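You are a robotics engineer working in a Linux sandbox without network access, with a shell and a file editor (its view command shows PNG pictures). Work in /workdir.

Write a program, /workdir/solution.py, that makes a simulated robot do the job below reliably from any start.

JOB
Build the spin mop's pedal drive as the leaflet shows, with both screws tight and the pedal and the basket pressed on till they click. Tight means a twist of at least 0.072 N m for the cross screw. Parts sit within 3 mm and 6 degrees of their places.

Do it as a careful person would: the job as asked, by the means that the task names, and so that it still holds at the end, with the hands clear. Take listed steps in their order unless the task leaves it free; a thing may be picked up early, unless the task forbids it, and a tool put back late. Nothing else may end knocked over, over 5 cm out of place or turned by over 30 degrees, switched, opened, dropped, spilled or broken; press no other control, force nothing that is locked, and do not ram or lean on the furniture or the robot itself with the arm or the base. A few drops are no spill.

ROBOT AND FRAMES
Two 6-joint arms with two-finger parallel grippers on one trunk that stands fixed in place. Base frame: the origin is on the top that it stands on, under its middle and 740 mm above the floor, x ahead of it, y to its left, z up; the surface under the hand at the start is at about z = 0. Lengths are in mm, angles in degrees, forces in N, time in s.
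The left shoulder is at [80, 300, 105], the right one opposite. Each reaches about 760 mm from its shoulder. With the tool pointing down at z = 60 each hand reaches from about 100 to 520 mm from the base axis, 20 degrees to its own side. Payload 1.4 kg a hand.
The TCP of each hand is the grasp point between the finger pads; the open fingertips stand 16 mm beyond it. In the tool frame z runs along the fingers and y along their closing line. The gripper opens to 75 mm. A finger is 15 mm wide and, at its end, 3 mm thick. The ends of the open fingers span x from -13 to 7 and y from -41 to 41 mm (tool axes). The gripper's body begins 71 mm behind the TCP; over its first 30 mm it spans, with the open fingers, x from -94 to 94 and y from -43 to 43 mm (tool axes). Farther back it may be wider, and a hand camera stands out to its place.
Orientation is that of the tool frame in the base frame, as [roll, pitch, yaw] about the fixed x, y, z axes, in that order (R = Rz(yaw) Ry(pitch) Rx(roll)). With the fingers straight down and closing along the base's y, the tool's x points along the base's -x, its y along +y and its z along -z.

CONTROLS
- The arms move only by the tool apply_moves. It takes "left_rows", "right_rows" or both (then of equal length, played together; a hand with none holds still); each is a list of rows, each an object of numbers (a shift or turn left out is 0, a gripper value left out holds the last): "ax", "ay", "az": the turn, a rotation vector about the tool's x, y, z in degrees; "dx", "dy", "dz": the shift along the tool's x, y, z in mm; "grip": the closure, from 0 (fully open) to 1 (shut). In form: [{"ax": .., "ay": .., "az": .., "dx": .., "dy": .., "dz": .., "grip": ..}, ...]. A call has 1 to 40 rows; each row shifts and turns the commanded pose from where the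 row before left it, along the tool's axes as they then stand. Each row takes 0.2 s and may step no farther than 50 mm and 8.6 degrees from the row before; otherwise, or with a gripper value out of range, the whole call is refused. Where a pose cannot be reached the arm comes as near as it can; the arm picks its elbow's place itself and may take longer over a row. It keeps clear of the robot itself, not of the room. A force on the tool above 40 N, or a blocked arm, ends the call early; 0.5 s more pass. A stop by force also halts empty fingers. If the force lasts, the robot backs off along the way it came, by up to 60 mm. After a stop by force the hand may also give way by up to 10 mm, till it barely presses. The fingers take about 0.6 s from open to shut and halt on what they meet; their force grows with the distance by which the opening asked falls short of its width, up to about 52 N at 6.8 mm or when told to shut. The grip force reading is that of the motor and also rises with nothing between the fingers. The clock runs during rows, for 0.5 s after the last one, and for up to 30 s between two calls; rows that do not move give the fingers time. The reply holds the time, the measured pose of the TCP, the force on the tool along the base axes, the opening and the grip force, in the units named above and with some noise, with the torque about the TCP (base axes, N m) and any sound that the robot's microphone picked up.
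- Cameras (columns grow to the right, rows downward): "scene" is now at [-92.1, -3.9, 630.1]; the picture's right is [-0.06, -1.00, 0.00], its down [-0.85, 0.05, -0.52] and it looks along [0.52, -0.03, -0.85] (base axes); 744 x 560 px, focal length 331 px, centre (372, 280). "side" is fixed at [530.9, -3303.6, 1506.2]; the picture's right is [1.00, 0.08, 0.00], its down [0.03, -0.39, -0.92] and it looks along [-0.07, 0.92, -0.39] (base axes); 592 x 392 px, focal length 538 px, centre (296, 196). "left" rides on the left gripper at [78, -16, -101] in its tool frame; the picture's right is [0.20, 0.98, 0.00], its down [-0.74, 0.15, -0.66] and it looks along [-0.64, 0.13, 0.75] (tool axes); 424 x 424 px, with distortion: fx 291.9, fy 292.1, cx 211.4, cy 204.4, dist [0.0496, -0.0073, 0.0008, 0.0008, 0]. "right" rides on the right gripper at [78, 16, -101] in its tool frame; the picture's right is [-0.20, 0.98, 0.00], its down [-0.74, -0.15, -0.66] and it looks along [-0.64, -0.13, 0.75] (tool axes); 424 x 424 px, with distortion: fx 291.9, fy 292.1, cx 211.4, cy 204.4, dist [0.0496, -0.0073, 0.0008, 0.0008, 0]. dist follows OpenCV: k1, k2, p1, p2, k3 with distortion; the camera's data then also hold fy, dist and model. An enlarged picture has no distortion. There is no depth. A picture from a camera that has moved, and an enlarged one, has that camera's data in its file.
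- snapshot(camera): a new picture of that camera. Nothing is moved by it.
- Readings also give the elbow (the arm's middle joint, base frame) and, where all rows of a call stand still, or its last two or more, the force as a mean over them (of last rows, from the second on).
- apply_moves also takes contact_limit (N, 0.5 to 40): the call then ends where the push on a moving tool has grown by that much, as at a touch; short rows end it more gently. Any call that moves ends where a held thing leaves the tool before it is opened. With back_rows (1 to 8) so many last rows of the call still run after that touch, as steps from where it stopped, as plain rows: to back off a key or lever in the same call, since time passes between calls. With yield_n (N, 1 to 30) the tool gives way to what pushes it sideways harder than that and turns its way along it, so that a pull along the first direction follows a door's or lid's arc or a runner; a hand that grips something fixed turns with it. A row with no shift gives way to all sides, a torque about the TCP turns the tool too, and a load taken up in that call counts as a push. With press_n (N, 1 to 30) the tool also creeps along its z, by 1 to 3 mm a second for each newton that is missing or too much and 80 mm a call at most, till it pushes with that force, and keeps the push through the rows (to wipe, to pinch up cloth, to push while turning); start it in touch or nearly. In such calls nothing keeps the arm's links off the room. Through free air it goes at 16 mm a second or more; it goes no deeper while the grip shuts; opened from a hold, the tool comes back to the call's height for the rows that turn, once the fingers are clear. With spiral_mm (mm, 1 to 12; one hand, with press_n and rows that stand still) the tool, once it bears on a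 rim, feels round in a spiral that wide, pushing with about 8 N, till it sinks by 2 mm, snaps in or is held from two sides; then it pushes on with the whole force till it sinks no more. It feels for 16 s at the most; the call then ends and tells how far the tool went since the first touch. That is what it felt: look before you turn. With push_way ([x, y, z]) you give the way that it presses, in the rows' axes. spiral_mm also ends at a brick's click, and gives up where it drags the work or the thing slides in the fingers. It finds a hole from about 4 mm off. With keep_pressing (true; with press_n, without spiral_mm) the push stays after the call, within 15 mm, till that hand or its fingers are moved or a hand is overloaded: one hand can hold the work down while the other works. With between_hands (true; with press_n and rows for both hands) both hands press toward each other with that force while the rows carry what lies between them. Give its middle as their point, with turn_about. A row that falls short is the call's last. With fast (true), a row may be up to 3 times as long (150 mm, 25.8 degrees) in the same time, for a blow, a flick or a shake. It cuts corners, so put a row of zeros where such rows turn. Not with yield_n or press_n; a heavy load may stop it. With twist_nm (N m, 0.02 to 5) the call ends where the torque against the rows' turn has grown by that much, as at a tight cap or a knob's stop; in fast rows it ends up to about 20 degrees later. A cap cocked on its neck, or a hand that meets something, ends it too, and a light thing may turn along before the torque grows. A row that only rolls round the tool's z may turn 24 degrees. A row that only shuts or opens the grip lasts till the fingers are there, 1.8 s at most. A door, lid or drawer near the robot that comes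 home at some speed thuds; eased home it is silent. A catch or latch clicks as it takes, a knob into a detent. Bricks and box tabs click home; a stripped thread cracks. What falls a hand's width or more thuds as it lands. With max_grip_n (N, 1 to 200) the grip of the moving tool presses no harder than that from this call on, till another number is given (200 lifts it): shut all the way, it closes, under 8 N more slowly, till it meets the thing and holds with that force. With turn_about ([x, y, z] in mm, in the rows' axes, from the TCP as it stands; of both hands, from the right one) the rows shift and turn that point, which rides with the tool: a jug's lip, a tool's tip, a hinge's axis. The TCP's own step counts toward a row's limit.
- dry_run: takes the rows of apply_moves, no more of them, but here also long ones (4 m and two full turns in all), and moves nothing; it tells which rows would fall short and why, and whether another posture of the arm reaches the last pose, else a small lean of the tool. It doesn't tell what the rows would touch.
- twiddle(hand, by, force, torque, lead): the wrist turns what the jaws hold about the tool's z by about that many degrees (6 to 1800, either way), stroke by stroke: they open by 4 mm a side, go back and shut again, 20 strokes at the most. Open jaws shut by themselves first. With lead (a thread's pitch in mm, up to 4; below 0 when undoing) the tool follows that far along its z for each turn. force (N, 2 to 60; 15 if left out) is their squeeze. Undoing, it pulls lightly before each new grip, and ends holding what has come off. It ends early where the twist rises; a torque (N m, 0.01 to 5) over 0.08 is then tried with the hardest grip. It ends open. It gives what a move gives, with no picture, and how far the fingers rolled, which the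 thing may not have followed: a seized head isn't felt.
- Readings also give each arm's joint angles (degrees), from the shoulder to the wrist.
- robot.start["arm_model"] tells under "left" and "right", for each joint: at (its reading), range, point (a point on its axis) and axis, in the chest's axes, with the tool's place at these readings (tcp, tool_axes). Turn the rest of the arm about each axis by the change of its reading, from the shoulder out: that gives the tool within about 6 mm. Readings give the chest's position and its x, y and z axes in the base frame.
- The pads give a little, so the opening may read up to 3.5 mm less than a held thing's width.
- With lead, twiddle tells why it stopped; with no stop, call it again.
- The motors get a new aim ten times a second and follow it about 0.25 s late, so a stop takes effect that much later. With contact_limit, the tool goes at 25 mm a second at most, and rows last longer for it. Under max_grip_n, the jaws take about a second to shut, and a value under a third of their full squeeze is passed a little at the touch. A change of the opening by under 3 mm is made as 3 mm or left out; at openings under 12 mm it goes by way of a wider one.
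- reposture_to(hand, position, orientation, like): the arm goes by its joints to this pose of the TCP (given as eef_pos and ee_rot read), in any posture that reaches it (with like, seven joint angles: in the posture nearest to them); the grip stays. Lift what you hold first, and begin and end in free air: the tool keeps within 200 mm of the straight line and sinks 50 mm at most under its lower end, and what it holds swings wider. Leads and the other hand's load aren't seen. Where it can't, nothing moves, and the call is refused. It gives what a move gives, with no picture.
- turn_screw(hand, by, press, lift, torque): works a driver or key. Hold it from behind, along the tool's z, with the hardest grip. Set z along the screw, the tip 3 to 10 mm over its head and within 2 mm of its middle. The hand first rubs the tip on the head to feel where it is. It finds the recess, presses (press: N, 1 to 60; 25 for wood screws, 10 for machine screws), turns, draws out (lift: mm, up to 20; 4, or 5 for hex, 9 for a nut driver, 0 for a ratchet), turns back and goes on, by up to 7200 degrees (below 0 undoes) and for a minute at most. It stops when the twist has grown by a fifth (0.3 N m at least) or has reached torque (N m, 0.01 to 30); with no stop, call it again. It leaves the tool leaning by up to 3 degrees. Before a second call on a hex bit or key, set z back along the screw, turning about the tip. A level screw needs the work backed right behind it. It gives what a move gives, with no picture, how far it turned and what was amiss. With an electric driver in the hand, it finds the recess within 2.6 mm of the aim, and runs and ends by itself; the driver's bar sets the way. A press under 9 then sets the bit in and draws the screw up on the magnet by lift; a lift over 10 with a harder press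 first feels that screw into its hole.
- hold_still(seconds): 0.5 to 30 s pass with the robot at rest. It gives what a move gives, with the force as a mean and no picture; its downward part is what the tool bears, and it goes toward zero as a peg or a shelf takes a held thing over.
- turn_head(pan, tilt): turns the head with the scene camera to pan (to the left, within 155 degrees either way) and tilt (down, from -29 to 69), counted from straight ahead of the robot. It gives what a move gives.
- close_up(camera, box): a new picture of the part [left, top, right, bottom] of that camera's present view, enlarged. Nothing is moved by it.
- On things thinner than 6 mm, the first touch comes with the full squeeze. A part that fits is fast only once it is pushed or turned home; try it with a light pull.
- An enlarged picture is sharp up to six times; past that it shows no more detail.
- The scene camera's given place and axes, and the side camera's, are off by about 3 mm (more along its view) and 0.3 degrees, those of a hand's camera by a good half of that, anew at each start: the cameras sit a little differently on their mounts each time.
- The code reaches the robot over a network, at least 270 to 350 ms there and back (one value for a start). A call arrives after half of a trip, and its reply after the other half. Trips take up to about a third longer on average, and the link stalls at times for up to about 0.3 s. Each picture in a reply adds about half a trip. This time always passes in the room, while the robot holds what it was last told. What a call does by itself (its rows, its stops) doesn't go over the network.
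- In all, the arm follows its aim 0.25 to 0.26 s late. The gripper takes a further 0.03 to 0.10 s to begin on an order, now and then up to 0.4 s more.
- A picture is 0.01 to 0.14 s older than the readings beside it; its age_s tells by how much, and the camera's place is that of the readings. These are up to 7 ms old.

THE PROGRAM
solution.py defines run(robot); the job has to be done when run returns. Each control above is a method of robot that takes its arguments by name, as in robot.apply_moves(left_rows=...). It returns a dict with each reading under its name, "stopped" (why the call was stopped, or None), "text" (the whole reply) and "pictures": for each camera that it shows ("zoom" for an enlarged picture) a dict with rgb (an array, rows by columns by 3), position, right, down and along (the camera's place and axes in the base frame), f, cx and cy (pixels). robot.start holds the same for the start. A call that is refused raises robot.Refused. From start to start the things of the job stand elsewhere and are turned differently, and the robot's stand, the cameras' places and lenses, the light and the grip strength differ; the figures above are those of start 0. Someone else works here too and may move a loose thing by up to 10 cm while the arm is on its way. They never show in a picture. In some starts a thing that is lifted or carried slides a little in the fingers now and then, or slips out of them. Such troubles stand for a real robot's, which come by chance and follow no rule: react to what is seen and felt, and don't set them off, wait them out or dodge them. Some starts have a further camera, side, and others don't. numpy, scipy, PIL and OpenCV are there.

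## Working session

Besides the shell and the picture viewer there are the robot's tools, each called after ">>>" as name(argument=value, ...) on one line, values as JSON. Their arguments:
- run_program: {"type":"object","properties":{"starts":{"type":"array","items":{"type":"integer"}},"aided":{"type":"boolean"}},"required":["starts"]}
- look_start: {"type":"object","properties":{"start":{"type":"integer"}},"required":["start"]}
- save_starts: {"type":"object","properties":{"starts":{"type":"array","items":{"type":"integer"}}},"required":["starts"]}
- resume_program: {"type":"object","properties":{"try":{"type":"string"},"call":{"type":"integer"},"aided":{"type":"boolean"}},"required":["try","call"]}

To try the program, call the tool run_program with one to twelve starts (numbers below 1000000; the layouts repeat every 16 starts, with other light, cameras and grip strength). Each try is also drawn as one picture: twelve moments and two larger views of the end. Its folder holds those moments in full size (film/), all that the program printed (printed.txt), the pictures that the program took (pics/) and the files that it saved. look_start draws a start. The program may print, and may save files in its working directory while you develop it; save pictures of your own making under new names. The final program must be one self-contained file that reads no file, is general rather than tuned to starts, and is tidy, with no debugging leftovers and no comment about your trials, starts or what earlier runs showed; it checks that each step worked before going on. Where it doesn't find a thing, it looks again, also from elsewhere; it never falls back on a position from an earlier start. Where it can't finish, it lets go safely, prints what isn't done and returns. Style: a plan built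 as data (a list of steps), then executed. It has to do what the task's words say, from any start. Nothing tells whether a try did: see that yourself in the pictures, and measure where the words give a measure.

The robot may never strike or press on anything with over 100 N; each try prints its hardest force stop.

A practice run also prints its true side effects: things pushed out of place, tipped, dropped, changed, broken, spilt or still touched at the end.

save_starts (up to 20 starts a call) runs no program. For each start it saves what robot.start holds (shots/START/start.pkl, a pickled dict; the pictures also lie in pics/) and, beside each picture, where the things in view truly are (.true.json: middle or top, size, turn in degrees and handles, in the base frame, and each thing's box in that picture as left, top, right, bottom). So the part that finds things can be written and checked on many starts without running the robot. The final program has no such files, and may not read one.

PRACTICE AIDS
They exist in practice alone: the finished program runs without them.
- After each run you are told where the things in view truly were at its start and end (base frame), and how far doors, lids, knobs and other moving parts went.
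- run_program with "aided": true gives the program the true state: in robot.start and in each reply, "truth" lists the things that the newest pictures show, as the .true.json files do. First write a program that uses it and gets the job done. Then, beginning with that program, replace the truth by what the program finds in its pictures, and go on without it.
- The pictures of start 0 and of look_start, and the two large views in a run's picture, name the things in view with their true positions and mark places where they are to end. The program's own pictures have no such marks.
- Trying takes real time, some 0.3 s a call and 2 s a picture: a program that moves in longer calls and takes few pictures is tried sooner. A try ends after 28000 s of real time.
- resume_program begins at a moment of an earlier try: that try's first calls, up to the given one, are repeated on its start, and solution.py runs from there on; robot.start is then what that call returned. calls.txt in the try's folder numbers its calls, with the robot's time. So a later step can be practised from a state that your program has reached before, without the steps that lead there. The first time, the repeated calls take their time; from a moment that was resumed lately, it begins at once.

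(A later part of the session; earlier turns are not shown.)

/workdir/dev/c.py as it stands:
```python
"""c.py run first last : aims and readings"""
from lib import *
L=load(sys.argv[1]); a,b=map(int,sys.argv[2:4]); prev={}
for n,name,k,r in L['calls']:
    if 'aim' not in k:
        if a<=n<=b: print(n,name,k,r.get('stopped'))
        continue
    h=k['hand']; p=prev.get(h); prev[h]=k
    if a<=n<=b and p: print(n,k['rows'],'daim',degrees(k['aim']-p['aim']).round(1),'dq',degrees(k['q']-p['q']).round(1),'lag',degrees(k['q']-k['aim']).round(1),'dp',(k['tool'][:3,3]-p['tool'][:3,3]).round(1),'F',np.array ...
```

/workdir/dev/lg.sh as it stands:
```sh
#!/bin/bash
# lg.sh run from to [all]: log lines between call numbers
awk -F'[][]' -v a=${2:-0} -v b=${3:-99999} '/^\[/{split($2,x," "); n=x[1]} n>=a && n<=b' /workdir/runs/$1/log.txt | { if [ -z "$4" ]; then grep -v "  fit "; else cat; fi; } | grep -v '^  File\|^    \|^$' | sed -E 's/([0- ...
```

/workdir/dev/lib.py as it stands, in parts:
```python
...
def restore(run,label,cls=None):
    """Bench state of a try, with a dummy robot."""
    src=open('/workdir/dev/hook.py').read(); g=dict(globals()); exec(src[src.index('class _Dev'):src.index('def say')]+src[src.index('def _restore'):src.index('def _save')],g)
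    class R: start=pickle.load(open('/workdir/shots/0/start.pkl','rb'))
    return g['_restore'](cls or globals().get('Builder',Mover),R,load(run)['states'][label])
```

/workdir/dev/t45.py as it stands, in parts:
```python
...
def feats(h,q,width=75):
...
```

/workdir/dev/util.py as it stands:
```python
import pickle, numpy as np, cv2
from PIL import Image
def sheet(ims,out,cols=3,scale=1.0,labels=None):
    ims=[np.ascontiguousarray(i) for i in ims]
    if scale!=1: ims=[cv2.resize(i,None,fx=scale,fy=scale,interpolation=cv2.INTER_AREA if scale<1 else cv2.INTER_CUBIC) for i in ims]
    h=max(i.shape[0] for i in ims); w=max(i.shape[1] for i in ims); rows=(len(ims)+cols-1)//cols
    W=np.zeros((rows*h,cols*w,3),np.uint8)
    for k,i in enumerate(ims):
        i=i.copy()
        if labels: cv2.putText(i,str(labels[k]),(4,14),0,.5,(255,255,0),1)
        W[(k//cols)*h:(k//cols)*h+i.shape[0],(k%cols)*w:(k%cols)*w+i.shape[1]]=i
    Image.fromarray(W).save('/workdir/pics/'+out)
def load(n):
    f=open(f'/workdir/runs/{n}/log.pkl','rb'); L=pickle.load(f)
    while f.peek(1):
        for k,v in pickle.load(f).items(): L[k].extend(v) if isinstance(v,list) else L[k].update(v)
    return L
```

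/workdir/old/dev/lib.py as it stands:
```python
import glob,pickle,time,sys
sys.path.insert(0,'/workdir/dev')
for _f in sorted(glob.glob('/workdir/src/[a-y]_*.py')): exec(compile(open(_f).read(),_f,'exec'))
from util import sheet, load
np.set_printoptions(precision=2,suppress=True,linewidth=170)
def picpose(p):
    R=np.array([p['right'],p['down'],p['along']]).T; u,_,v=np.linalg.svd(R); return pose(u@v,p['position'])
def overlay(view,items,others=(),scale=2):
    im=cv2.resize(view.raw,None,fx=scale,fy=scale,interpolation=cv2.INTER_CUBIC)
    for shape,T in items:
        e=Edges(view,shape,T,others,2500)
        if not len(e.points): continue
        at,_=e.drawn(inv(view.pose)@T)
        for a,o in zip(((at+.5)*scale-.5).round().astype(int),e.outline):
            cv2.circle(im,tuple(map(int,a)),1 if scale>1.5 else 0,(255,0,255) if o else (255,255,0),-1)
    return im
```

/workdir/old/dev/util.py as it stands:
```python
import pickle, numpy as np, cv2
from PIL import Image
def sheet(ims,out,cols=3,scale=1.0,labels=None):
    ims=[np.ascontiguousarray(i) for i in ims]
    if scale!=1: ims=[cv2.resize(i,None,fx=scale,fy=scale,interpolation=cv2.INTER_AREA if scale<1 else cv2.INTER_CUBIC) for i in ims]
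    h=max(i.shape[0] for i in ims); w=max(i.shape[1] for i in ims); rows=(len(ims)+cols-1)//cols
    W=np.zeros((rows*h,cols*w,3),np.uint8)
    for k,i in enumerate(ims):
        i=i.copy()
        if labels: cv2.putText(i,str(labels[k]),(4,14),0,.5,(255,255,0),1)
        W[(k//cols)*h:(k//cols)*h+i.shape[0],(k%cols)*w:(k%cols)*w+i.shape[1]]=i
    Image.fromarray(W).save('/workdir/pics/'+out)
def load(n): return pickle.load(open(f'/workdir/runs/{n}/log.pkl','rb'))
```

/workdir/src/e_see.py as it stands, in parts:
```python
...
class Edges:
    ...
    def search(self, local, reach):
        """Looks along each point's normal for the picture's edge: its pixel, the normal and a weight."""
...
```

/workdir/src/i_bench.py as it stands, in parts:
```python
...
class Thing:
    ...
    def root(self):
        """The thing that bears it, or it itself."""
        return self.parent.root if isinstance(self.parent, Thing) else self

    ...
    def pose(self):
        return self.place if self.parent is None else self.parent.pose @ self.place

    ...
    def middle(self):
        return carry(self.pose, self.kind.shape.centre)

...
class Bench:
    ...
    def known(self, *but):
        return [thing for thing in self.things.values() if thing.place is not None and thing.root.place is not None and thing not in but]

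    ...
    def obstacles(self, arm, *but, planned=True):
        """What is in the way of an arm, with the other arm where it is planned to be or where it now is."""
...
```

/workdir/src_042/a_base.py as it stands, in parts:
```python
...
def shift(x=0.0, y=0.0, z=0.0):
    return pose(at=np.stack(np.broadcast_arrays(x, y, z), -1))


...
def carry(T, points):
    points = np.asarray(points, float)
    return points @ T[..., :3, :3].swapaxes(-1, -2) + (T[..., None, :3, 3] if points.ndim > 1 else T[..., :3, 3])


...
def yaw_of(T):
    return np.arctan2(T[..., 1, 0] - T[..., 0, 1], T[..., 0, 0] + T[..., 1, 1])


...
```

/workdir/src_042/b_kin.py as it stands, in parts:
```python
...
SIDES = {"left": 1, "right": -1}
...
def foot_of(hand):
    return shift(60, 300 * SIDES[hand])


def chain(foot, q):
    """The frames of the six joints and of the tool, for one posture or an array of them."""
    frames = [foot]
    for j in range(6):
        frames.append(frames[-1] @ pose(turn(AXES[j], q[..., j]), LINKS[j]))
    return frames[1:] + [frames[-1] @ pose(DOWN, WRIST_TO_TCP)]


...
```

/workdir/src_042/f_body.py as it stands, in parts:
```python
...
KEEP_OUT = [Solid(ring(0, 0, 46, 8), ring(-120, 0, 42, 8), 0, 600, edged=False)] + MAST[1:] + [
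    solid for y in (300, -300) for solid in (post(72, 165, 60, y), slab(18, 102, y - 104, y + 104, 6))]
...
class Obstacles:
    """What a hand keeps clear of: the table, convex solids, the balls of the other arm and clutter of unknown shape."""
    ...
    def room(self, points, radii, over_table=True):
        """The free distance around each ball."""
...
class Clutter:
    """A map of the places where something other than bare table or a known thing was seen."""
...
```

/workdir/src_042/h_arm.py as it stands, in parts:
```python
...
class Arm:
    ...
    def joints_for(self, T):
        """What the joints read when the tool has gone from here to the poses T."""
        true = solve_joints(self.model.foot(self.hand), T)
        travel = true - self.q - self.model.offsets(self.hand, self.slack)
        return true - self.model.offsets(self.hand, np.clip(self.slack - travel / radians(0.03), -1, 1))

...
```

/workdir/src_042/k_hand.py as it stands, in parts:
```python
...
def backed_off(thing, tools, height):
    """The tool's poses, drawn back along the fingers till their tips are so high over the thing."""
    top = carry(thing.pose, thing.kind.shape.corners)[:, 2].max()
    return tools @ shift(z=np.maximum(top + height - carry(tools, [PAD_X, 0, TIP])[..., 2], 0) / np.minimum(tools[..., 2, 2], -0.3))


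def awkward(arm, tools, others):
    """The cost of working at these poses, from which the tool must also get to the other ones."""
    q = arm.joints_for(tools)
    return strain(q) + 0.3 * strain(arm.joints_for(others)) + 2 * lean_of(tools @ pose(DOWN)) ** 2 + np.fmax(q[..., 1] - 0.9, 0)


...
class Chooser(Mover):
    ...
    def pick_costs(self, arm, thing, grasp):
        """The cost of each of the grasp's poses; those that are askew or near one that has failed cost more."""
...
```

```bash
cd /workdir/dev; cat > t46.py <<'EOF'
from t45 import *
ends=[(h,p[-1]) for h,p,t in D if 'in reach' in t]
for h,p,t in D:
    if "robot's body" in t:
        k=int(re.search(r'row (\d+)',t).group(1))-1
        if k>9: ends.append((h,p[k-1]))
for nm,S in (('ok',ends),('bad',bad)):
    for h,q in S:
        T=chain(foot_of(h),q)[-1]; p=T[:3,3]; d=np.array([p[0]-60,300-abs(p[1]),p[2]]); f=feats(h,q)[0]
        if norm(d[:2])<175 and abs(d[0])<70 and p[2]<75 and (nm=='ok' or f[:4,0].min()>-25): print(nm,h,'own' if p[1]*SIDES[h]>0 else 'oth',d.round(),degrees(q).round(),f[:,0].round(),f[2:4,1])
print([ (h,degrees(q).round().tolist()) for h,q in ends if -q[0]*SIDES[h]>radians(115)])
EOF
python t46.py
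```

```text
ok left own [  8. 155.  18.] [-78. -14.  52. -37.   2.  44.] [ 51.  24.  34. 233.  35.] [-6.  9.]
ok left own [-50. 145.  47.] [-103.  -15.   45.  -28.    5.   47.] [-21.  38.  31. 229.  36.] [-23.   9.]
ok left oth [69. 90. 43.] [-73.  43. -20. -40. -14.  79.] [ 96.  76.   9.   6. 182.] [  0. -84.]
ok left own [ 14. 171.  54.] [-118.   -5.   45.  -26.   21.  -51.] [-28.  27.  34. 260.  40.] [-22.   9.]
ok left oth [-47. 147.  47.] [-104.   44.  -27.  -22.   10.  -52.] [-38.  42.  12.  26. 162.] [  0. -27.]
ok left oth [ 42. 163.  26.] [-99.  44. -15. -35.  37. -13.] [-21.  44.   9.  -5. 161.] [ 0. 10.]
ok left own [-62. 153.  34.] [-142.  -10.   50.  -25.   43.   94.] [ 42.  44.  27. 322.  33.] [ -6. -26.]
ok right oth [ 22. 162.  67.] [ 89.  38. -23. -26.  -1.  13.] [ 42.  66.  17.   5. 145.] [  0. -20.]
ok right own [ 54. 162.  16.] [ 50.  24.  30. -20.  15. -26.] [ 84.  51.  37. 270.  82.] [0. 9.]
ok right own [-58. 161.  70.] [ 76.   0.  40. -18.  22. -53.] [ 27.  31.  39. 200.  44.] [-22.   9.]
ok left oth [ 26. 153.  70.] [-102.   34.   -6.  -31.   31. -103.] [-31.  37.  24.  29. 172.] [  0. -23.]
ok left own [-59. 131.  43.] [-106.   -6.   41.  -13.    8.  102.] [-44.  39.  19. 223.  22.] [-27.   9.]
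ok left own [-35. 171.  72.] [-96.   7.  26. -14.  -8.  -5.] [-31.  39.  31. 137.  36.] [-3.  9.]
ok right own [-50. 125.  65.] [138.   3.  38. -14. -12.  34.] [ 51.  55.  21. 329.  27.] [-85. -22.]
bad left own [ 20. 126.  56.] [-57. -23.  50. -26. -10.  29.] [ 95.  57.   5. 308.  12.] [-3.  9.]
bad left oth [-25. 132.  73.] [-81.  41. -24. -18. -22. 103.] [ 71.  52.  11.   3. 157.] [  0. -22.]
bad left own [ 51. -78.  64.] [ 61. -20.  47. -14.   9.  50.] [150. 181. -14. 375. -12.] [-23.   2.]
bad left own [ 41. -91.  74.] [ 48. -28.  48. -17.   3. -29.] [121. 172. -15. 373.  -6.] [-9.  2.]
bad left oth [  8. 103.  71.] [-90.  23.   8. -74.  -2. -16.] [ 30.  37.  38.   3. 208.] [  0. -19.]
bad right own [ 17. -95.  73.] [-86. -34.  50. -19.   1. -10.] [ 95. 163. -23. 304. -18.] [-3.  2.]
bad right oth [ -9. 153.  57.] [ 90.  47. -38.  -6.  19.  85.] [ 28.  51.   9.  -0. 141.] [ 0. 10.]
bad right own [ 4. 82. 52.] [ 82. -11.  48. -15.  -8. -44.] [ 49.  53. -21. 223. -11.] [-84.   9.]
bad right own [24. 81. 71.] [ 40. -24.  50. -15.  13. -14.] [140.  92. -22. 359. -18.] [-44. -27.]
bad right own [-50. 125.  61.] [138.   4.  38. -14. -12.  34.] [ 50.  54.  21. 329.  29.] [-85. -22.]
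[('left', [-118.0, -5.0, 45.0, -26.0, 21.0, -51.0]), ('left', [-138.0, -4.0, 33.0, -11.0, 26.0, -100.0]), ('left', [-142.0, -10.0, 50.0, -25.0, 43.0, 94.0]), ('right', [136.0, -0.0, 29.0, -10.0, -16.0, 1.0]), ('right', [138.0, 3.0, 38.0, -14.0, -12.0, 34.0])]
```

```bash
cd /workdir/dev; ./lg.sh 042_start19 313 369 all| cut -c1-150; cat > t47.py <<'EOF'
from lib import *
L=load(sys.argv[1]); last={}
for n,T in L['truth']:
    for t in T:
        if any(k in t['name'] for k in sys.argv[2:]):
            v=np.r_[t['centre'],t['yaw']]
            if t['name'] not in last or np.abs(v-last[t['name']]).max()>2: print(n,t['name'],v); last[t['name']]=v
EOF
python t47.py 042_start19 housing;  ./lg.sh 042_start19 127 170 | cut -c1-150
```

```text
[313 595s] fit left housing 0.99/0.95 sh0.49 d [-1.5 -1.9 0.4] r [0.4 0.2 0.2]
[313 595s] white gear left tilt 0.13 q [-65. 18. 1. -20. -0. 12.]
[315 599s] fit left housing 0.97/0.93 sh0.53 d [ 0.5 -0. 0.6] r [0.1 0.2 0.1]
[321 615s] settled after 6
[321 615s] lined up 27 [ 0.6 -0.6 34.4 -0.5 -0.8 -0.1]
[325 622s] sunk 21.0 [-1.1 1.3 20.2 1.8 0.6 -0. ] [-1. 1.5 0.3]
[328 628s] sunk -3 [-0.9 0.2 8.3 0.4 0.3 -0.1] [-1.8 3.1 4.7]
[331 634s] sunk -3 [-1.2 0.2 9. 0.6 0.3 -6.4] [-1.2 0.9 6.6]
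[334 640s] sunk -3 [-2.3 0.3 5.8 1.2 0.9 6. ] [0.1 1.4 4.1]
[343 658s] sunk -3 [-3.5 2.4 -1.1 2.9 1.8 5.2] [-0.8 2.5 8.7]
[348 666s] fit left housing 0.17/0.21 sh0.53 d [0.7 0.5 1.4] r [-1. 1. -1.5]
[348 666s] fit left housing 0.16/0.21 sh0.50 d [-0.4 0.6 0.5] r [-0.3 0.6 -2.6]
[348 666s] fit left housing 0.64/0.53 sh0.63 d [ 5.1 -12.4 0.6] r [-0.4 1.1 21. ]
[349 666s] fit left housing 0.16/0.23 sh0.56 d [-0.1 0.4 3.7] r [ 0.3 2.4 -1.4]
[349 666s] fit left housing 0.16/0.21 sh0.53 d [-0.3 0.6 0.9] r [ 0.3 0.4 -1.1]
[349 666s] fit left housing 0.45/0.46 sh0.66 d [ 8.8 -6.4 -0.2] r [-4.5 3.9 16.9]
[349 666s] TROUBLE the housing is not where it was seen
[358 680s] fit scene cover 1.00/0.98 sh1.00 d [ 0.5 0.4 -0.5] r [ 0.1 -0.1 0.1]
[359 680s] fit scene pedal 0.99/0.85 sh1.00 d [ 0.6 -0.6 -1.6] r [ 0.7 -1.1 0.3]
[360 680s] fit scene screwdriver 0.68/0.75 sh1.00 d [-2. 1.1 1.3] r [-1.5 0.9 0. ]
[360 680s] fit scene screwdriver 0.67/0.74 sh1.00 d [-0.3 0.2 0.5] r [0.1 0.6 0.1]
[360 680s] fit scene screwdriver 0.68/0.75 sh1.00 d [-2. 1.1 1.3] r [-1.5 0.9 0. ]
[361 680s] fit scene block 1.00/0.78 sh1.00 d [-0.3 0.3 0.6] r [-0. 0.1 0. ]
[362 680s] fit scene rest 0.90/0.95 sh1.00 d [ 2.2 2.4 -3.1] r [-0.9 -0.2 -0.5]
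[363 680s] fit scene screw 1 0.72/0.74 sh1.00 d [-2.3 0.9 0.7] r [ 0.2 -0.2 -0.1]
[363 680s] fit scene screw 1 0.73/0.75 sh1.00 d [-0.4 0.2 0.5] r [-0. -0.2 0. ]
[363 680s] fit scene screw 1 0.72/0.75 sh1.00 d [-2.4 0.9 0.7] r [ 0. -0.2 -0.2]
[364 680s] fit scene screw 2 0.89/0.85 sh1.00 d [-0.6 0.6 2.2] r [ 0.8 -0.1 -0.1]
[365 680s] fit scene housing 1.00/0.97 sh0.79 d [-0. 0.1 -0.1] r [ 0. 0.2 -0. ]
[368 701s] fit left housing 0.86/0.86 sh0.52 d [ 0.1 0. -0.7] r [-0. -0.3 -0.1]
[369 701s] fit left white gear 0.93/0.79 sh0.98 d [0.2 0.2 0.3] r [-0.1 0.1 -3.4]
[369 701s] seated? [ 0.2 0. 0.2 -0.1 0.2 -3.4]
[369 701s] === STATE 6 cover
[369 701s] cover direct 1.66 relay inf
5 gear housing [374. -93.  18. -94.]
97 gear housing [373. -95.  36. -94.]
99 gear housing [ 141.    4.   57. -120.]
109 gear housing [ 144.    5.   18. -120.]
211 gear housing [ 141.    5.   18. -120.]
348 gear housing [146. -11.  18. -97.]
[127 254s] bar right tilt 15.48 q [ 75. 21. 2. -25. 16. 71.]
[133 269s] settled after 4
[133 269s] lined up 7.5 [-1.8 -0.2 11.9 -0. 0.5 0.1]
[137 276s] sunk 2.0 [-1.2 0.1 7.7 0.3 -0.5 0. ] [-0.7 -2.6 5.9]
[146 293s] settled after 4
[146 293s] lined up 7.5 [-1.9 -0.7 13.6 -0.1 0.9 -0. ]
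[149 298s] sunk 2.0 [-0.7 -0.7 8.3 0.3 -0.1 -0. ] [-0.5 -2.3 3.2]
[155 308s] settled after 1
[155 308s] lined up 7.5 [-0.2 -0.7 14.2 -0.1 0.9 0. ]
[159 314s] sunk 2.0 [ 2.3 0.4 1.2 0.6 -1. 0. ] [-0.4 -2.9 -0.5]
[166 324s] seated? [ 1. 0.2 3.9 1.4 -0.4 -0.6]
[170 330s] seated? [ 1.5 -1.9 0.7 0. -0.5 -0.9]
[170 330s] === STATE 2 spring
```

```bash
cd /workdir/dev; ./lg.sh 042_start22 0 1800 | grep -v "settled\|sunk\|lined\|closed\|pick short" | sed 's/np.float64//g' | cut -c1-250; grep sites ../runs/042_start22/log.txt | sed 's/np.float64//g'; python t47.py 042_start22 housing rest spring screw; ./lg.sh 042_start23 0 1800 | grep -v "settled\|sunk\|lined" | sed 's/np.float64//g' | cut -c1-150;  python t47.py 042_start23 yellow
```

```text
[157 306s] === STATE 0 housing
[157 306s] sites 156 stay 89.81 best [89.81 90.1 90.51] [ 349.08 -198.85] -110.35 [(2.2), (8.6), (2.8), (1.5), (1.1), (8.8), (6.2)
[157 306s] === STATE 1 bar
[157 306s] bar direct 4.78 relay inf
[178 352s] bar right tilt 9.16 q [ 30. 6. 22. -36. -2. -53.]
[223 442s] seated? [-0.3 -3.8 1.6 -0.8 1.2 -0.1]
[223 442s] === STATE 2 spring
[225 442s] spring direct inf relay inf
[225 442s] TROUBLE no hand can bring the spring to its place
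[230 451s] spring direct inf relay inf
[230 451s] TROUBLE no hand can bring the spring to its place
[233 454s] spring direct inf relay inf
[233 454s] TROUBLE no hand can bring the spring to its place
[234 457s] GAVE UP 3 attempts have failed
[236 461s] cpu 112.59
[157 306s] sites 156 stay 89.81349867329556 best [89.81 90.1  90.51] [ 349.08 -198.85] -110.3578750601533 [(2.2), (8.6), (2.8), (1.5), (1.1), (8.8), (6.2), (9.2), (9.2), (9.0), (11.8), (12.4), (8.5), (1.4)]
5 gear housing [ 352. -212.   18. -111.]
5 return spring [421.  -4.  12.  79.]
5 cross screwdriver [ 176. -185.   15.  -74.]
5 screw block [ 220. -473.    6.  -90.]
5 spring rest [ 421.   -5.    5. -101.]
6 cross screw [ 106. -517.    3.  130.]
6 cross screw [ 297. -394.    3. -106.]
16 cross screw [ 106. -517.    3.  130.]
16 cross screw [ 297. -394.    3. -106.]
19 cross screw [ 106. -517.    3.  130.]
23 cross screw [ 297. -394.    3. -106.]
87 cross screw [ 106. -517.    3.  130.]
87 cross screw [ 297. -394.    3. -106.]
91 cross screw [ 106. -517.    3.  130.]
124 cross screw [ 297. -394.    3. -106.]
154 cross screw [ 106. -517.    3.  130.]
[55 106s] === STATE 0 housing
[55 106s] sites 361 stay 77.68 best [67.11 67.95 68.59] [349.1 60. ] -90.00 [(1.6), (3.2), (1.1), (2.2), (1.0), (1.5), (7.8), np.f
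[71 142s] pick short -1.31 miss [-1.24 1.33 1.02]
[72 144s] closed 5.1
[85 171s] === STATE 1 bar
[85 171s] bar direct 3.70 relay inf
[101 207s] pick short 0.19 miss [ 0.44 -0.86 -0.89]
[102 208s] closed 16.0
[107 214s] bar left tilt 9.34 q [-37. 7. 19. -38. 3. 34.]
[123 243s] seated? [-0.2 -3.2 1.8 -1.2 0.9 -0.1]
[123 243s] === STATE 2 spring
[125 243s] spring direct 5.66 relay inf
[129 251s] spring 0.66 [ 1.35 -0.55 10.66] -60.08
[132 256s] spring 0.68 [ 1.42 -0.58 10.73] -53.95
[135 262s] pick short 0.74 miss [-0.51 -1.09 -1.27]
[136 264s] closed 9.7
[141 270s] spring left tilt 15.39 q [-32. 17. 7. -41. 8. 26.]
[159 303s] seated? [ 0.6 0.9 -1.6 -0.3 -1.4 -1.2]
[159 303s] === STATE 3 yellow gear
[159 303s] yellow gear direct 1.28 relay inf
[173 331s] pick short -0.23 miss [ 0.92 -0.41 0.05]
[174 333s] closed 14.4
[177 339s] reply apply_moves {'stopped': 'stopped in row 6 (left hand): the held thing left the tool; the commanded pose is now the measured one', 'st
[177 339s] TROUBLE the left arm was stopped: stopped in row 6 (left hand): the held thing left the tool; the commanded pose is now the measured one
[341 580s] GAVE UP the yellow gear is nowhere to be seen
[342 600s] cpu 129.09
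5 yellow gear [142.   6.  15. 127.]
176 yellow gear [142.   6.  38. 127.]
181 yellow gear [203.   8.  29. 140.]
```

View /workdir/runs/042_start23/film.png

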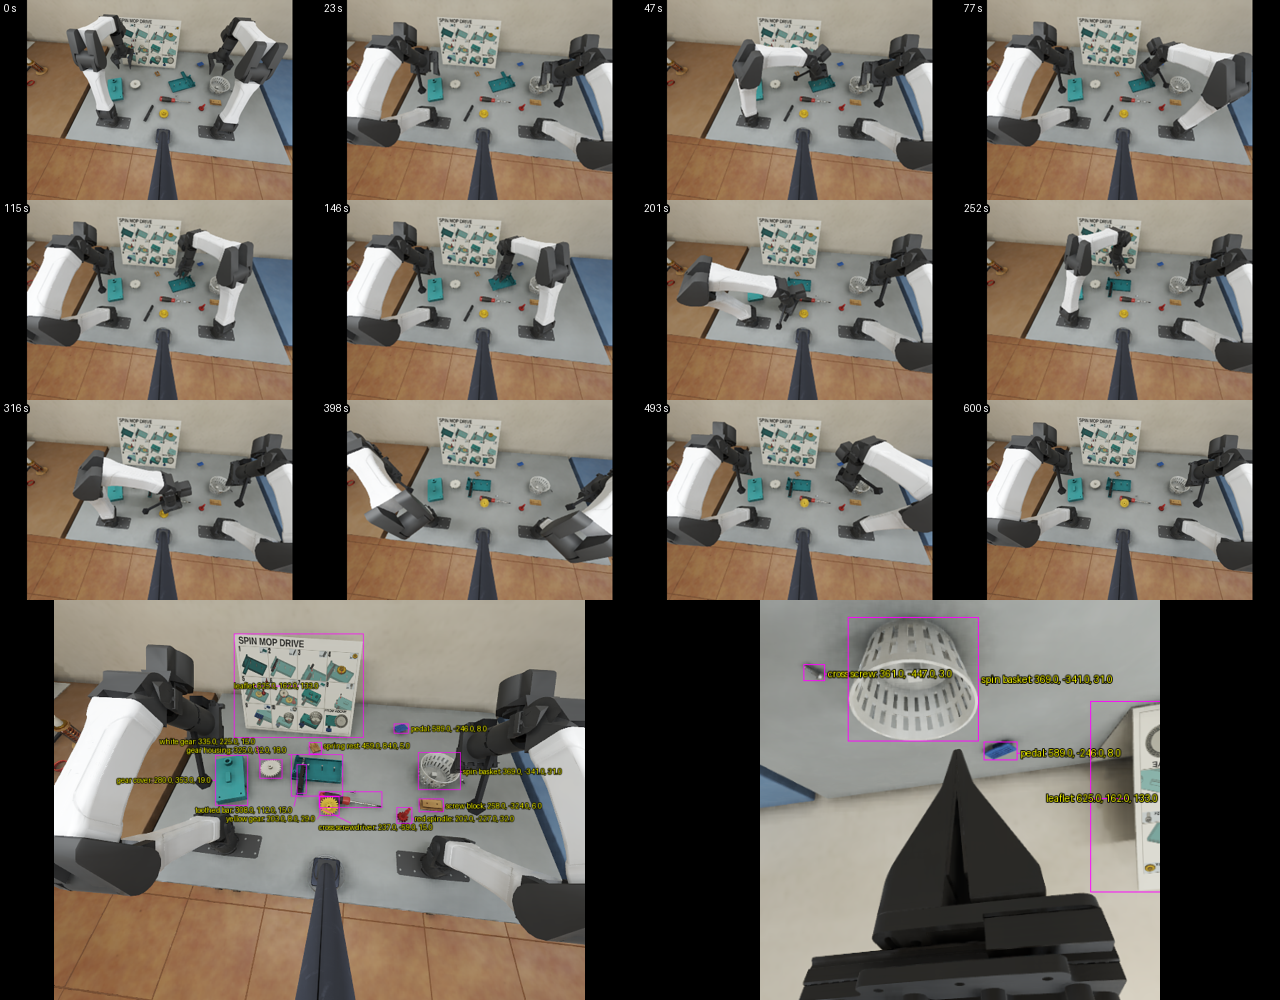

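```bash
cd /workdir/dev; python c.py 042_start23 172 180; python - <<'EOF'
from lib import *
L=load('042_start23')
for n,name,k,r in L['calls']:
    if n in (175,177,178): print(n,r['t'],r['left_eef_pos'],r['left_width'],r['left_grip_force'],r['stopped'],r.get('heard'))
print([t for n,T in L['truth'] if n==181 for t in T if 'yellow' in t['name'] or 'driver' in t['name']])
EOF
python t47.py 042_start23 driver; grep -l "left the tool" ../runs/*/log.txt ../runs/*/printed.txt
```

```text
172 3 daim [-0.1  0.3 -0.   0.1  0.  -0. ] dq [-0.1  0.5 -0.1  0.1 -0.  -0. ] lag [-0.  -0.6  0.3 -0.1 -0.1 -0. ] dp [-0.2  0.5 -2.4] F [-0.  3. -0.] w 25.6
173 1 daim [-0.  -0.6  0.3 -0.2 -0.  -0. ] dq [ 0. -0. -0.  0.  0.  0.] lag [-0.   0.1 -0.   0.1 -0.1  0. ] dp [ 0.  -0.   0.1] F [0. 2. 0.] w 25.6
174 1 daim [0. 0. 0. 0. 0. 0.] dq [ 0. -0.  0. -0. -0. -0.] lag [ 0.   0.1 -0.   0.1 -0.1 -0. ] dp [ 0.  0. -0.] F [0. 2. 0.] w 14.4
175 6 daim [ 0.3 -2.  -4.6  5.8 -0.1 -0.3] dq [ 0.2 -1.4 -3.9  5.1 -0.  -0.1] lag [-0.2  0.7  0.6 -0.6  0.   0.2] dp [ 0.2 -0.3 23.3] F [-0.  1. -2.] w 14.4
177 10 daim [ 34.1  18.2 -29.   12.    1.4   4.9] dq [ 23.1   4.9 -20.7  11.5   1.    3.1] lag [-11.2 -12.6   8.8  -1.1  -0.4  -1.6] dp [140.1  14.3  66. ] F [0. 1. 1.] w 0.0
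178 hold_still {'seconds': 0.5} None
179 reposture_to {'hand': 'left', 'position': [282.1, 12.5, 135.7], 'orientation': [-179.1, 15.0, 135.4]} None
180 11 daim [ 41.  -64.1  40.8  -2.1  -1.7  -9. ] dq [ 51.8 -50.7  31.1  -0.6  -0.9  -7.1] lag [-0.4  0.8 -0.8  0.4  0.4  0.3] dp [-17.1 276.4  67.1] F [ 2. -1.  2.] w 0.0
175 335.1 [139.0, -8.6, 70.6] 14.4 29.6 None None
177 338.6 [282.1, 12.5, 135.7] 0.0 35.7 stopped in row 6 (left hand): the held thing left the tool; the commanded pose is now the measured one None
178 340.1 [282.1, 12.5, 135.7] 0.0 35.8 None None
[{'name': 'yellow gear', 'centre': [203.0, 8.0, 29.0], 'size': [60.0, 59.0, 29.0], 'yaw': 140.0, 'tilt': 34, 'foot_top_z': [-7.0, 64.0]}, {'name': 'cross screwdriver', 'centre': [237.0, -59.0, 15.0], 'size': [204.0, 34.0, 31.0], 'yaw': -93.0, 'tilt': 0, 'foot_top_z': [0.0, 31.0], 'handles': [[240.0, -2.0, 15.0]]}]
5 cross screwdriver [238. -59.  15. -90.]
181 cross screwdriver [237. -59.  15. -93.]
../runs/042_start23/log.txt
../runs/042_start24/log.txt
../runs/042_start23/printed.txt
```

```bash
cd /workdir/runs; for d in 0[1-4]*; do [ -f $d/log.txt ] && c=$(grep -c "\] closed" $d/log.txt) && [ $c -gt 0 ] && echo -n "$d:$c "; done; echo; grep -H "(held)" 0[2-4]*/log.txt | python3 -c "
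import sys,re
for l in sys.stdin:
    m=re.search(r'd \[(.*?)\] r \[(.*?)\]',l); d=[float(x) for x in m.group(1).split()]; r=[float(x) for x in m.group(2).split()]
    if max(map(abs,d))>3 or max(map(abs,r))>7: print(l.strip()[:140])
" | head -30
```

```text
013_start16:6 013_start18:1 014_start16:6 014_start18:7 016_start16:7 016_start18:2 016_start19:5 016_start23:7 017_start16:1 018_start16:1 019_start16:1 021_start16:2 021_start22:7 021_start23:7 024_start22:8 024_start23:7 025_start22:1 026_start23:4 027_start16:8 027_start22:3 027_start23:7 027_start30:3 036_start16:1 037_start16:1 038_start16:1 039_start16:1 042_start19:9 042_start22:1 042_start23:4 042_start24:11 
021_start23/log.txt:[328 402s]   fit left cover (held) 0.99/0.99 sh0.44 d [0.6 0.4 4. ] r [ 0.   0.7 -0. ]
024_start22/log.txt:[423 629s]   fit right screw 1 (held) 0.44/0.53 sh0.89 d [ 3.8 -2.4  1.2] r [ 0.7 -0.4 -3.3]
024_start22/log.txt:[492 738s]   fit right screw 1 (held) 0.58/0.66 sh0.89 d [-1.3 -0.4  2.9] r [-0.6  7.4  0.7]
024_start23/log.txt:[397 563s]   fit left cover (held) 1.00/0.95 sh0.46 d [ 2.9 -0.1  3.6] r [ 0.3  3.1 -0.2]
024_start23/log.txt:[415 595s]   fit left cover (held) 1.00/0.95 sh0.46 d [ 1.  -0.   3.5] r [ 0.2  1.4 -0.1]
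026_start23/log.txt:[147 188s]   fit left basket (held) 0.87/0.96 sh0.35 d [ 1.3 11.5 -5.6] r [ 1.1 -0.9  0.7]
026_start23/log.txt:[208 291s]   fit left spindle (held) 0.24/0.25 sh0.28 d [  8.5 -13.2   0.3] r [-1.8 -2.5 -0.1]
026_start23/log.txt:[251 364s]   fit right white gear (held) 0.67/0.82 sh0.33 d [-5.4 -0.8  2.9] r [-0.4  0.   0. ]
027_start30/log.txt:[168 256s]   fit left spring (held) 0.73/0.73 sh0.84 d [-0.9  0.3  3.4] r [-0.7  2.   0.3]
042_start24/log.txt:[938 1936s]   fit right screwdriver (held) 0.59/0.60 sh0.30 d [-2.2 -3.5  6.6] r [-7.9  0.9 -1.3]
042_start24/log.txt:[1207 2421s]   fit right screwdriver (held) 0.56/0.63 sh0.48 d [ 1.5 -0.7 -4.1] r [0.7 7.6 0.4]
042_start24/log.txt:[1208 2421s]   fit right screwdriver (held) 0.63/0.66 sh0.47 d [ 1.5 -0.6 -4.6] r [-1.2  7.8  0.6]
042_start24/log.txt:[1288 2565s]   fit right screwdriver (held) 0.62/0.63 sh0.36 d [ 0.9 -0.4 -7.6] r [-6.3  4.6  1.2]
```

```bash
cd /workdir/dev; python t47.py 042_start24 driver | tail -4; ./lg.sh 042_start22 0 157 all | grep "screw [12]" | cut -c1-110; ./lg.sh 042_start22 178 223 | grep -v settled| cut -c1-150; cat v.py; python - <<'EOF'
from lib import *
say=lambda *a:None
b=restore('042_start22','2 spring',Worker)
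for t in b.things.values(): print(t.name,None if t.root.place is None else (t.middle.round(),degrees(yaw_of(t.pose)).round()))
s=b.things['spring']
for a in b.arms.values():
    for g in s.kind.grasps: print(a.hand,b.pick_costs(a,s,g).round())
EOF
```

```text
1626 cross screwdriver [210. -42.  15. -84.]
1758 cross screwdriver [ 118. -887.   15.  -89.]
1762 cross screwdriver [210. -42.  15. -84.]
1771 cross screwdriver [241. -18.  13. -47.]
[18 7s] fit scene screw 1 0.82/0.83 sh1.00 d [1.7 1.2 0.5] r [ 0.3 -0.6 32.2]
[19 7s] fit scene screw 2 0.81/0.86 sh0.96 d [-0.4 3.3 0.6] r [-0.4 0.1 2. ]
[45 72s] fit scene screw 1 0.78/0.81 sh1.00 d [ 0.4 -0.3 -0.5] r [ 0.8 -1.3 -0.3]
[45 72s] fit scene screw 1 0.78/0.80 sh1.00 d [ 0.2 -0.2 -0.3] r [ 0.2 -0.3 0.1]
[45 72s] fit scene screw 1 0.78/0.81 sh1.00 d [ 0.4 -0.3 -0.5] r [ 0.8 -1.3 -0.3]
[90 188s] fit right screw 1 0.54/0.55 sh1.00 d [-0.5 0.3 0.1] r [ 0.2 -0.3 -6.2]
[90 188s] fit right screw 1 0.59/0.60 sh1.00 d [ 0.1 0. -0.2] r [ 0. -1.1 -2.2]
[90 188s] fit right screw 1 0.62/0.64 sh1.00 d [ 0.7 -2.8 -0.2] r [ 0. -0.4 -11.1]
[91 188s] fit right screw 2 0.88/0.87 sh1.00 d [-0.1 -0.1 -0.6] r [-1.3 -1.8 0.7]
[156 306s] fit right screw 2 0.84/0.86 sh1.00 d [ 0.9 -0.6 -0.6] r [-0.6 0.4 0. ]
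[178 352s] bar right tilt 9.16 q [ 30. 6. 22. -36. -2. -53.]
[192 388s] lined up 7.5 [-1.4 2.7 20.8 0.7 0.9 0.2]
[197 396s] sunk 2.0 [ 0.8 1.2 7.8 -1.5 -1. -0. ] [-1.4 -0.4 7.1]
[213 428s] lined up 7.5 [-0.6 1.3 12.8 0.2 1.1 0.2]
[216 433s] sunk 2.0 [ 1.7 -0.4 1.5 -1.3 -0.3 0.1] [-3.1 -1.7 0.5]
[223 442s] seated? [-0.3 -3.8 1.6 -0.8 1.2 -0.1]
[223 442s] === STATE 2 spring
"""v.py run n1 n2 ... : pictures with the last fit drawn (prefix r = raw)"""
from lib import *
from PIL import Image
K=kinds()
import functools
load=functools.cache(load)
def raw(run,n): return cv2.imdecode(load(run)['pics'][n],1) if 'pics' in load(run) else np.array(Image.open(f'/workdir/runs/{run}/pics/{mapped(run,n)}').convert('RGB'))
def mapped(run,n):
    cs=[int(l.split()[0]) for l in open(f'/workdir/runs/{run}/calls.txt') if 'close_up' in l]
    return sorted(f.split('/')[-1] for f in glob.glob(f'/workdir/runs/{run}/pics/*zoom.png'))[cs.index(n)]
def view_of(run,F):
    return View(dict(rgb=raw(run,F['n']),f=F['f'],cx=F['centre'][0]+.5,cy=F['centre'][1]+.5),F['pose'],F['white'],F['covers'],F['cam'])
def others_of(F):
    return [(K[n.rstrip(' 12')].shape,T) for n,T in F['others'] if norm(T[:3,3]-F['found'][:3,3])<200]+([(fingers(F['hand'][0]),F['hand'][1])] if F['hand'] else [])
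if __name__=='__main__':
    run=sys.argv[1]; L=load(run); ims=[]; args=sys.argv[2:]
    for a in args:
        n=min(L['pics'],key=lambda m:abs(m-int(a.lstrip('r'))-.1)); Fs={F['name']:F for F in L['fits'] if F['n']==n}
        if a[0]=='r' or not Fs: im=raw(run,n)
        else:
            for k,F in enumerate(Fs.values()):
                v=view_of(run,F)
                if k: v.raw=im
                im=overlay(v,[(K[F['name'].rstrip(' 12')].shape,F['found'])],others_of(F),1)
        ims.append(im if im.shape[1]<500 else cv2.resize(im,(563,424),interpolation=cv2.INTER_AREA)[:,70:494])
    sheet(ims,'a.png',min(3,len(ims)) if len(ims)!=4 else 2,1,args)
leaflet (array([562.,   6., 132.]), np.float64(-93.0))
housing (array([ 357., -218.,   18.]), np.float64(-111.0))
cover (array([418., 141.,  18.]), np.float64(85.0))
basket (array([ 344., -563.,   31.]), np.float64(19.0))
white gear (array([166.,  70.,  20.]), np.float64(9.0))
yellow gear (array([  74., -440.,   14.]), np.float64(135.0))
spindle (array([ 555., -357.,   32.]), np.float64(32.0))
bar (array([ 359., -165.,   14.]), np.float64(-111.0))
pedal (array([ 605., -297.,   13.]), np.float64(103.0))
screwdriver (array([ 182., -190.,   11.]), np.float64(105.0))
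block (array([ 224., -479.,    6.]), np.float64(90.0))
rest (array([429., -11.,   4.]), np.float64(78.0))
spring (array([429., -11.,  12.]), np.float64(78.0))
screw 1 (array([ 301., -400.,    4.]), np.float64(18.0))
screw 2 (array([ 109., -521.,    4.]), np.float64(-106.0))
left [inf inf inf inf inf inf inf inf inf inf inf inf inf inf inf inf inf inf inf inf inf inf]
left [inf inf inf inf inf inf inf inf inf inf inf inf inf inf inf inf inf inf inf inf inf inf]
right [inf inf inf inf inf inf inf inf inf inf inf inf inf inf inf inf inf inf inf inf inf inf]
right [inf inf inf inf inf inf inf inf inf inf inf inf inf inf inf inf inf inf inf inf inf inf]
```

```bash
cd /workdir/dev; ./lg.sh 042_start22 0 157 all | awk '{print $1,$2,$4,$5,$6,$7}' | tr '\n' ';' | sed 's/sh[01]\.[0-9]*//g' | cut -c1-5000; echo; cat > t48.py <<'EOF'
from lib import *
say=lambda *a:None
b=restore(sys.argv[1],sys.argv[2],Worker); s=b.things[sys.argv[3]]
for a in b.arms.values():
    for g in s.kind.grasps:
        tools=s.pose@g.poses; looks=backed_off(s,tools,30); c=awkward(a,tools,looks); can=np.isfinite(c)
        print(a.hand,'awk',c.round()[:30])
        if not can.any(): continue
        q=a.joints_for(tools[can]); w=g.width+10; rooms={}
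        none=Clutter(); O=b.obstacles(a,s)
        for t in b.known(s): rooms[t.name]=b.room(a,Obstacles([(t.kind.blocks,t.pose)],([],[]),none),q,w)
        rooms['keep']=b.room(a,Obstacles([(KEEP_OUT,np.eye(4))],O.balls,none),q,w); rooms['clutter']=b.room(a,Obstacles([(KEEP_OUT,shift(z=2000))],([],[]),b.clutter),q,w)
        for k,v in rooms.items():
            if v.min()<0: print('   ',k,v.round()[:30])
im=np.dstack([b.clutter.taken*255]*3).astype(np.uint8)
for t in b.known():
    for p in carry(t.pose,t.kind.hull):
        i,j=((p[:2]-Clutter.CORNER)/4).round().astype(int)
        if 0<=i<300 and 0<=j<450: im[i,j]=(255,0,0)
sheet([im[::-1,::-1]],'a.png',1,2)
EOF
python t48.py 042_start22 '2 spring' spring
```

```text
[9 7s] scene housing 1.00/0.99 ;[10 7s] scene cover 1.00/0.99 ;[11 7s] scene white gear 0.92/0.86;[12 7s] scene spindle 0.98/0.89 ;[13 7s] scene bar 0.97/0.91 ;[14 7s] scene pedal 0.94/0.80 ;[15 7s] scene screwdriver 0.70/0.69 ;[16 7s] scene block 1.00/0.76 ;[17 7s] scene rest 0.93/0.92 ;[18 7s] scene screw 1 0.82/0.83;[19 7s] scene screw 2 0.81/0.86;[26 43s] scene cover 0.97/0.96 ;[27 43s] scene white gear 0.98/0.88;[28 43s] scene bar 0.98/0.92 ;[29 43s] scene screwdriver 0.55/0.57 ;[29 43s] scene screwdriver 0.55/0.57 ;[30 43s] scene block 1.00/0.78 ;[31 43s] scene rest 0.89/0.92 ;[38 72s] scene housing 1.00/0.97 ;[39 72s] scene cover 1.00/0.99 ;[40 72s] scene white gear 0.88/0.85;[41 72s] scene spindle 0.98/0.91 ;[42 72s] scene bar 0.98/0.91 ;[43 72s] scene pedal 0.92/0.79 ;[44 72s] scene rest 0.90/0.91 ;[45 72s] scene screw 1 0.78/0.81;[45 72s] scene screw 1 0.78/0.80;[45 72s] scene screw 1 0.78/0.81;[46 72s] scene basket 0.85/0.85 ;[47 72s] scene screwdriver 0.73/0.72 ;[52 102s] left cover 0.99/0.97 ;[56 111s] left cover 1.00/0.89 ;[56 111s] left bar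 0.59/0.59 ;[56 111s] left bar 0.58/0.58 ;[56 111s] left bar 0.78/0.81 ;[56 111s] left rest 0.19/0.16 ;[56 111s] left rest 0.19/0.15 ;[56 111s] left rest 0.93/0.78 ;[60 120s] left cover 1.00/0.98 ;[64 128s] left cover 0.99/0.97 ;[64 128s] left bar 0.98/0.92 ;[64 128s] left rest 0.76/0.79 ;[64 128s] left rest 0.74/0.79 ;[64 128s] left rest 0.76/0.79 ;[67 138s] left yellow gear 0.05/0.13;[67 138s] left yellow gear 0.08/0.14;[67 138s] left yellow gear 0.10/0.12;[67 138s] left yellow gear 0.00/0.03;[67 138s] left yellow gear 0.09/0.14;[67 138s] left yellow gear 0.00/0.03;[72 148s] right housing 0.93/0.93 ;[72 148s] right spindle 0.92/0.87 ;[72 148s] right pedal 0.00/0.00 ;[72 148s] right pedal 0.00/0.00 ;[72 148s] right pedal 0.00/0.00 ;[76 156s] right housing 0.86/0.92 ;[80 166s] right housing 0.91/0.94 ;[80 166s] right basket 0.95/0.95 ;[80 166s] right spindle 0.98/0.81 ;[80 166s] right pedal 0.94/0.75 ;[84 176s] right housing 0.97/0.95 ;[84 176s] right white gear 0.36/0.43;[84 176s] right white gear 0.44/0.45;[84 176s] right white gear 0.43/0.45;[84 176s] right bar 0.00/0.00 ;[84 176s] right bar 0.00/0.00 ;[84 176s] right bar 0.00/0.00 ;[84 176s] right rest 0.51/0.53 ;[84 176s] right rest 0.47/0.60 ;[84 176s] right rest 0.54/0.60 ;[88 188s] right basket 0.88/0.84 ;[89 188s] right block 0.98/0.70 ;[90 188s] right screw 1 0.54/0.55;[90 188s] right screw 1 0.59/0.60;[90 188s] right screw 1 0.62/0.64;[91 188s] right screw 2 0.88/0.87;[91 188s] right yellow gear 0.00/0.00;[95 200s] left yellow gear 0.25/0.24;[95 200s] left yellow gear 0.12/0.33;[95 200s] left yellow gear 0.10/0.17;[95 200s] left yellow gear 0.13/0.20;[95 200s] left yellow gear 0.10/0.13;[95 200s] left yellow gear 0.02/0.23;[100 212s] right basket 0.91/0.89 ;[101 212s] right spindle 0.99/0.86 ;[106 222s] left cover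 0.99/0.97 ;[106 222s] left yellow gear 0.11/0.12;[106 222s] left yellow gear 0.16/0.17;[106 222s] left yellow gear 0.09/0.20;[111 231s] right housing 0.98/0.93 ;[112 231s] right spindle 1.00/0.90 ;[113 231s] right pedal 0.89/0.62 ;[113 231s] right pedal 0.89/0.63 ;[113 231s] right pedal 0.89/0.62 ;[118 242s] left cover 1.00/0.97 ;[119 242s] left bar 0.93/0.84 ;[120 242s] left rest 0.77/0.80 ;[120 242s] left rest 0.77/0.80 ;[120 242s] left rest 0.78/0.81 ;[120 242s] left yellow gear 0.22/0.27;[120 242s] left yellow gear 0.22/0.33;[125 252s] right housing 0.97/0.97 ;[126 252s] right spindle 0.99/0.87 ;[127 252s] right bar 0.53/0.52 ;[127 252s] right bar 0.53/0.52 ;[127 252s] right bar 0.73/0.74 ;[128 252s] right rest 0.13/0.11 ;[128 252s] right rest 0.26/0.11 ;[128 252s] right rest 0.24/0.17 ;[128 252s] right yellow gear 0.24/0.32;[128 252s] right rest 0.76/0.84 ;[129 252s] right rest 0.85/0.80 ;[134 266s] left housing 0.28/0.32 ;[134 266s] left housing 0.29/0.33 ;[134 266s] left housing 0.96/0.90 ;[135 266s] left cover 1.00/0.97 ;[136 266s] left spindle 0.21/0.21 ;[136 266s] left spindle 0.22/0.22 ;[136 266s] left spindle 0.99/0.89 ;[137 266s] left bar 0.29/0.31 ;[137 266s] left bar 0.32/0.34 ;[137 266s] left bar 0.67/0.75 ;[138 266s] left rest 0.24/0.22 ;[138 266s] left rest 0.13/0.16 ;[138 266s] left rest 0.89/0.78 ;[143 279s] right cover 0.10/0.10 ;[143 279s] right cover 0.11/0.10 ;[143 279s] right cover 1.00/0.99 ;[144 279s] right bar 0.32/0.34 ;[144 279s] right bar 0.35/0.38 ;[144 279s] right bar 0.66/0.67 ;[145 279s] right rest 0.06/0.07 ;[145 279s] right rest 0.29/0.12 ;[145 279s] right rest 0.33/0.13 ;[145 279s] right yellow gear 0.19/0.30;[145 279s] right rest 0.85/0.89 ;[146 279s] right rest 0.77/0.75 ;[155 306s] right block 0.87/0.57 ;[155 306s] right block 0.89/0.59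 ;[155 306s] right block 0.89/0.59 ;[156 306s] right screw 2 0.84/0.86;[156 306s] right yellow gear 0.97/0.88;[157 306s] right yellow gear 0.97/0.82;[157 306s] STATE 0 housing ;[157 306s] 156 stay 89.81 best;[157 306s] STATE 1 bar ;[157 306s] direct 4.78 relay inf;

left awk [inf inf inf inf inf inf inf inf inf inf inf inf inf inf inf inf inf  1. inf  1.  2.  2.]
    rest [-1. -1. -1. -1.]
    keep [-8.  7.  8.  7.]
    clutter [-10. -10.  -9. -10.]
left awk [inf  4. inf  3. inf  3. inf  3. inf inf inf inf inf inf inf inf inf  3. inf  2.  3.  4.]
    cover [  8.   7.  -1.  -9.   8.   8. -10. -16.]
    rest [ 0.  0.  1.  0.  0.  0. -0. -0.]
    keep [ -9. -14. -12.  -9.  -7. -15. -10.  -5.]
    clutter [-10. -11. -11. -15. -10.  -9. -10. -10.]
right awk [inf inf inf inf inf inf inf inf inf inf inf inf inf  1. inf  1. inf  1. inf  2.  2.  3.]
    rest [-2. -2. -2. -2. -2. -2.]
    clutter [-10. -10. -10. -10.  -9. -10.]
right awk [inf inf  1. inf  1. inf  1. inf  2.  2.  3. inf inf inf inf inf inf inf inf inf inf inf]
    housing [  7.   7.   7.   7. -11. -27.]
    bar [ 7.  7.  7.  7.  7. -6.]
    rest [-1. -0.  0.  0. -0. -0.]
    clutter [-10. -10. -10.  -9.  -9.  -9.]
```

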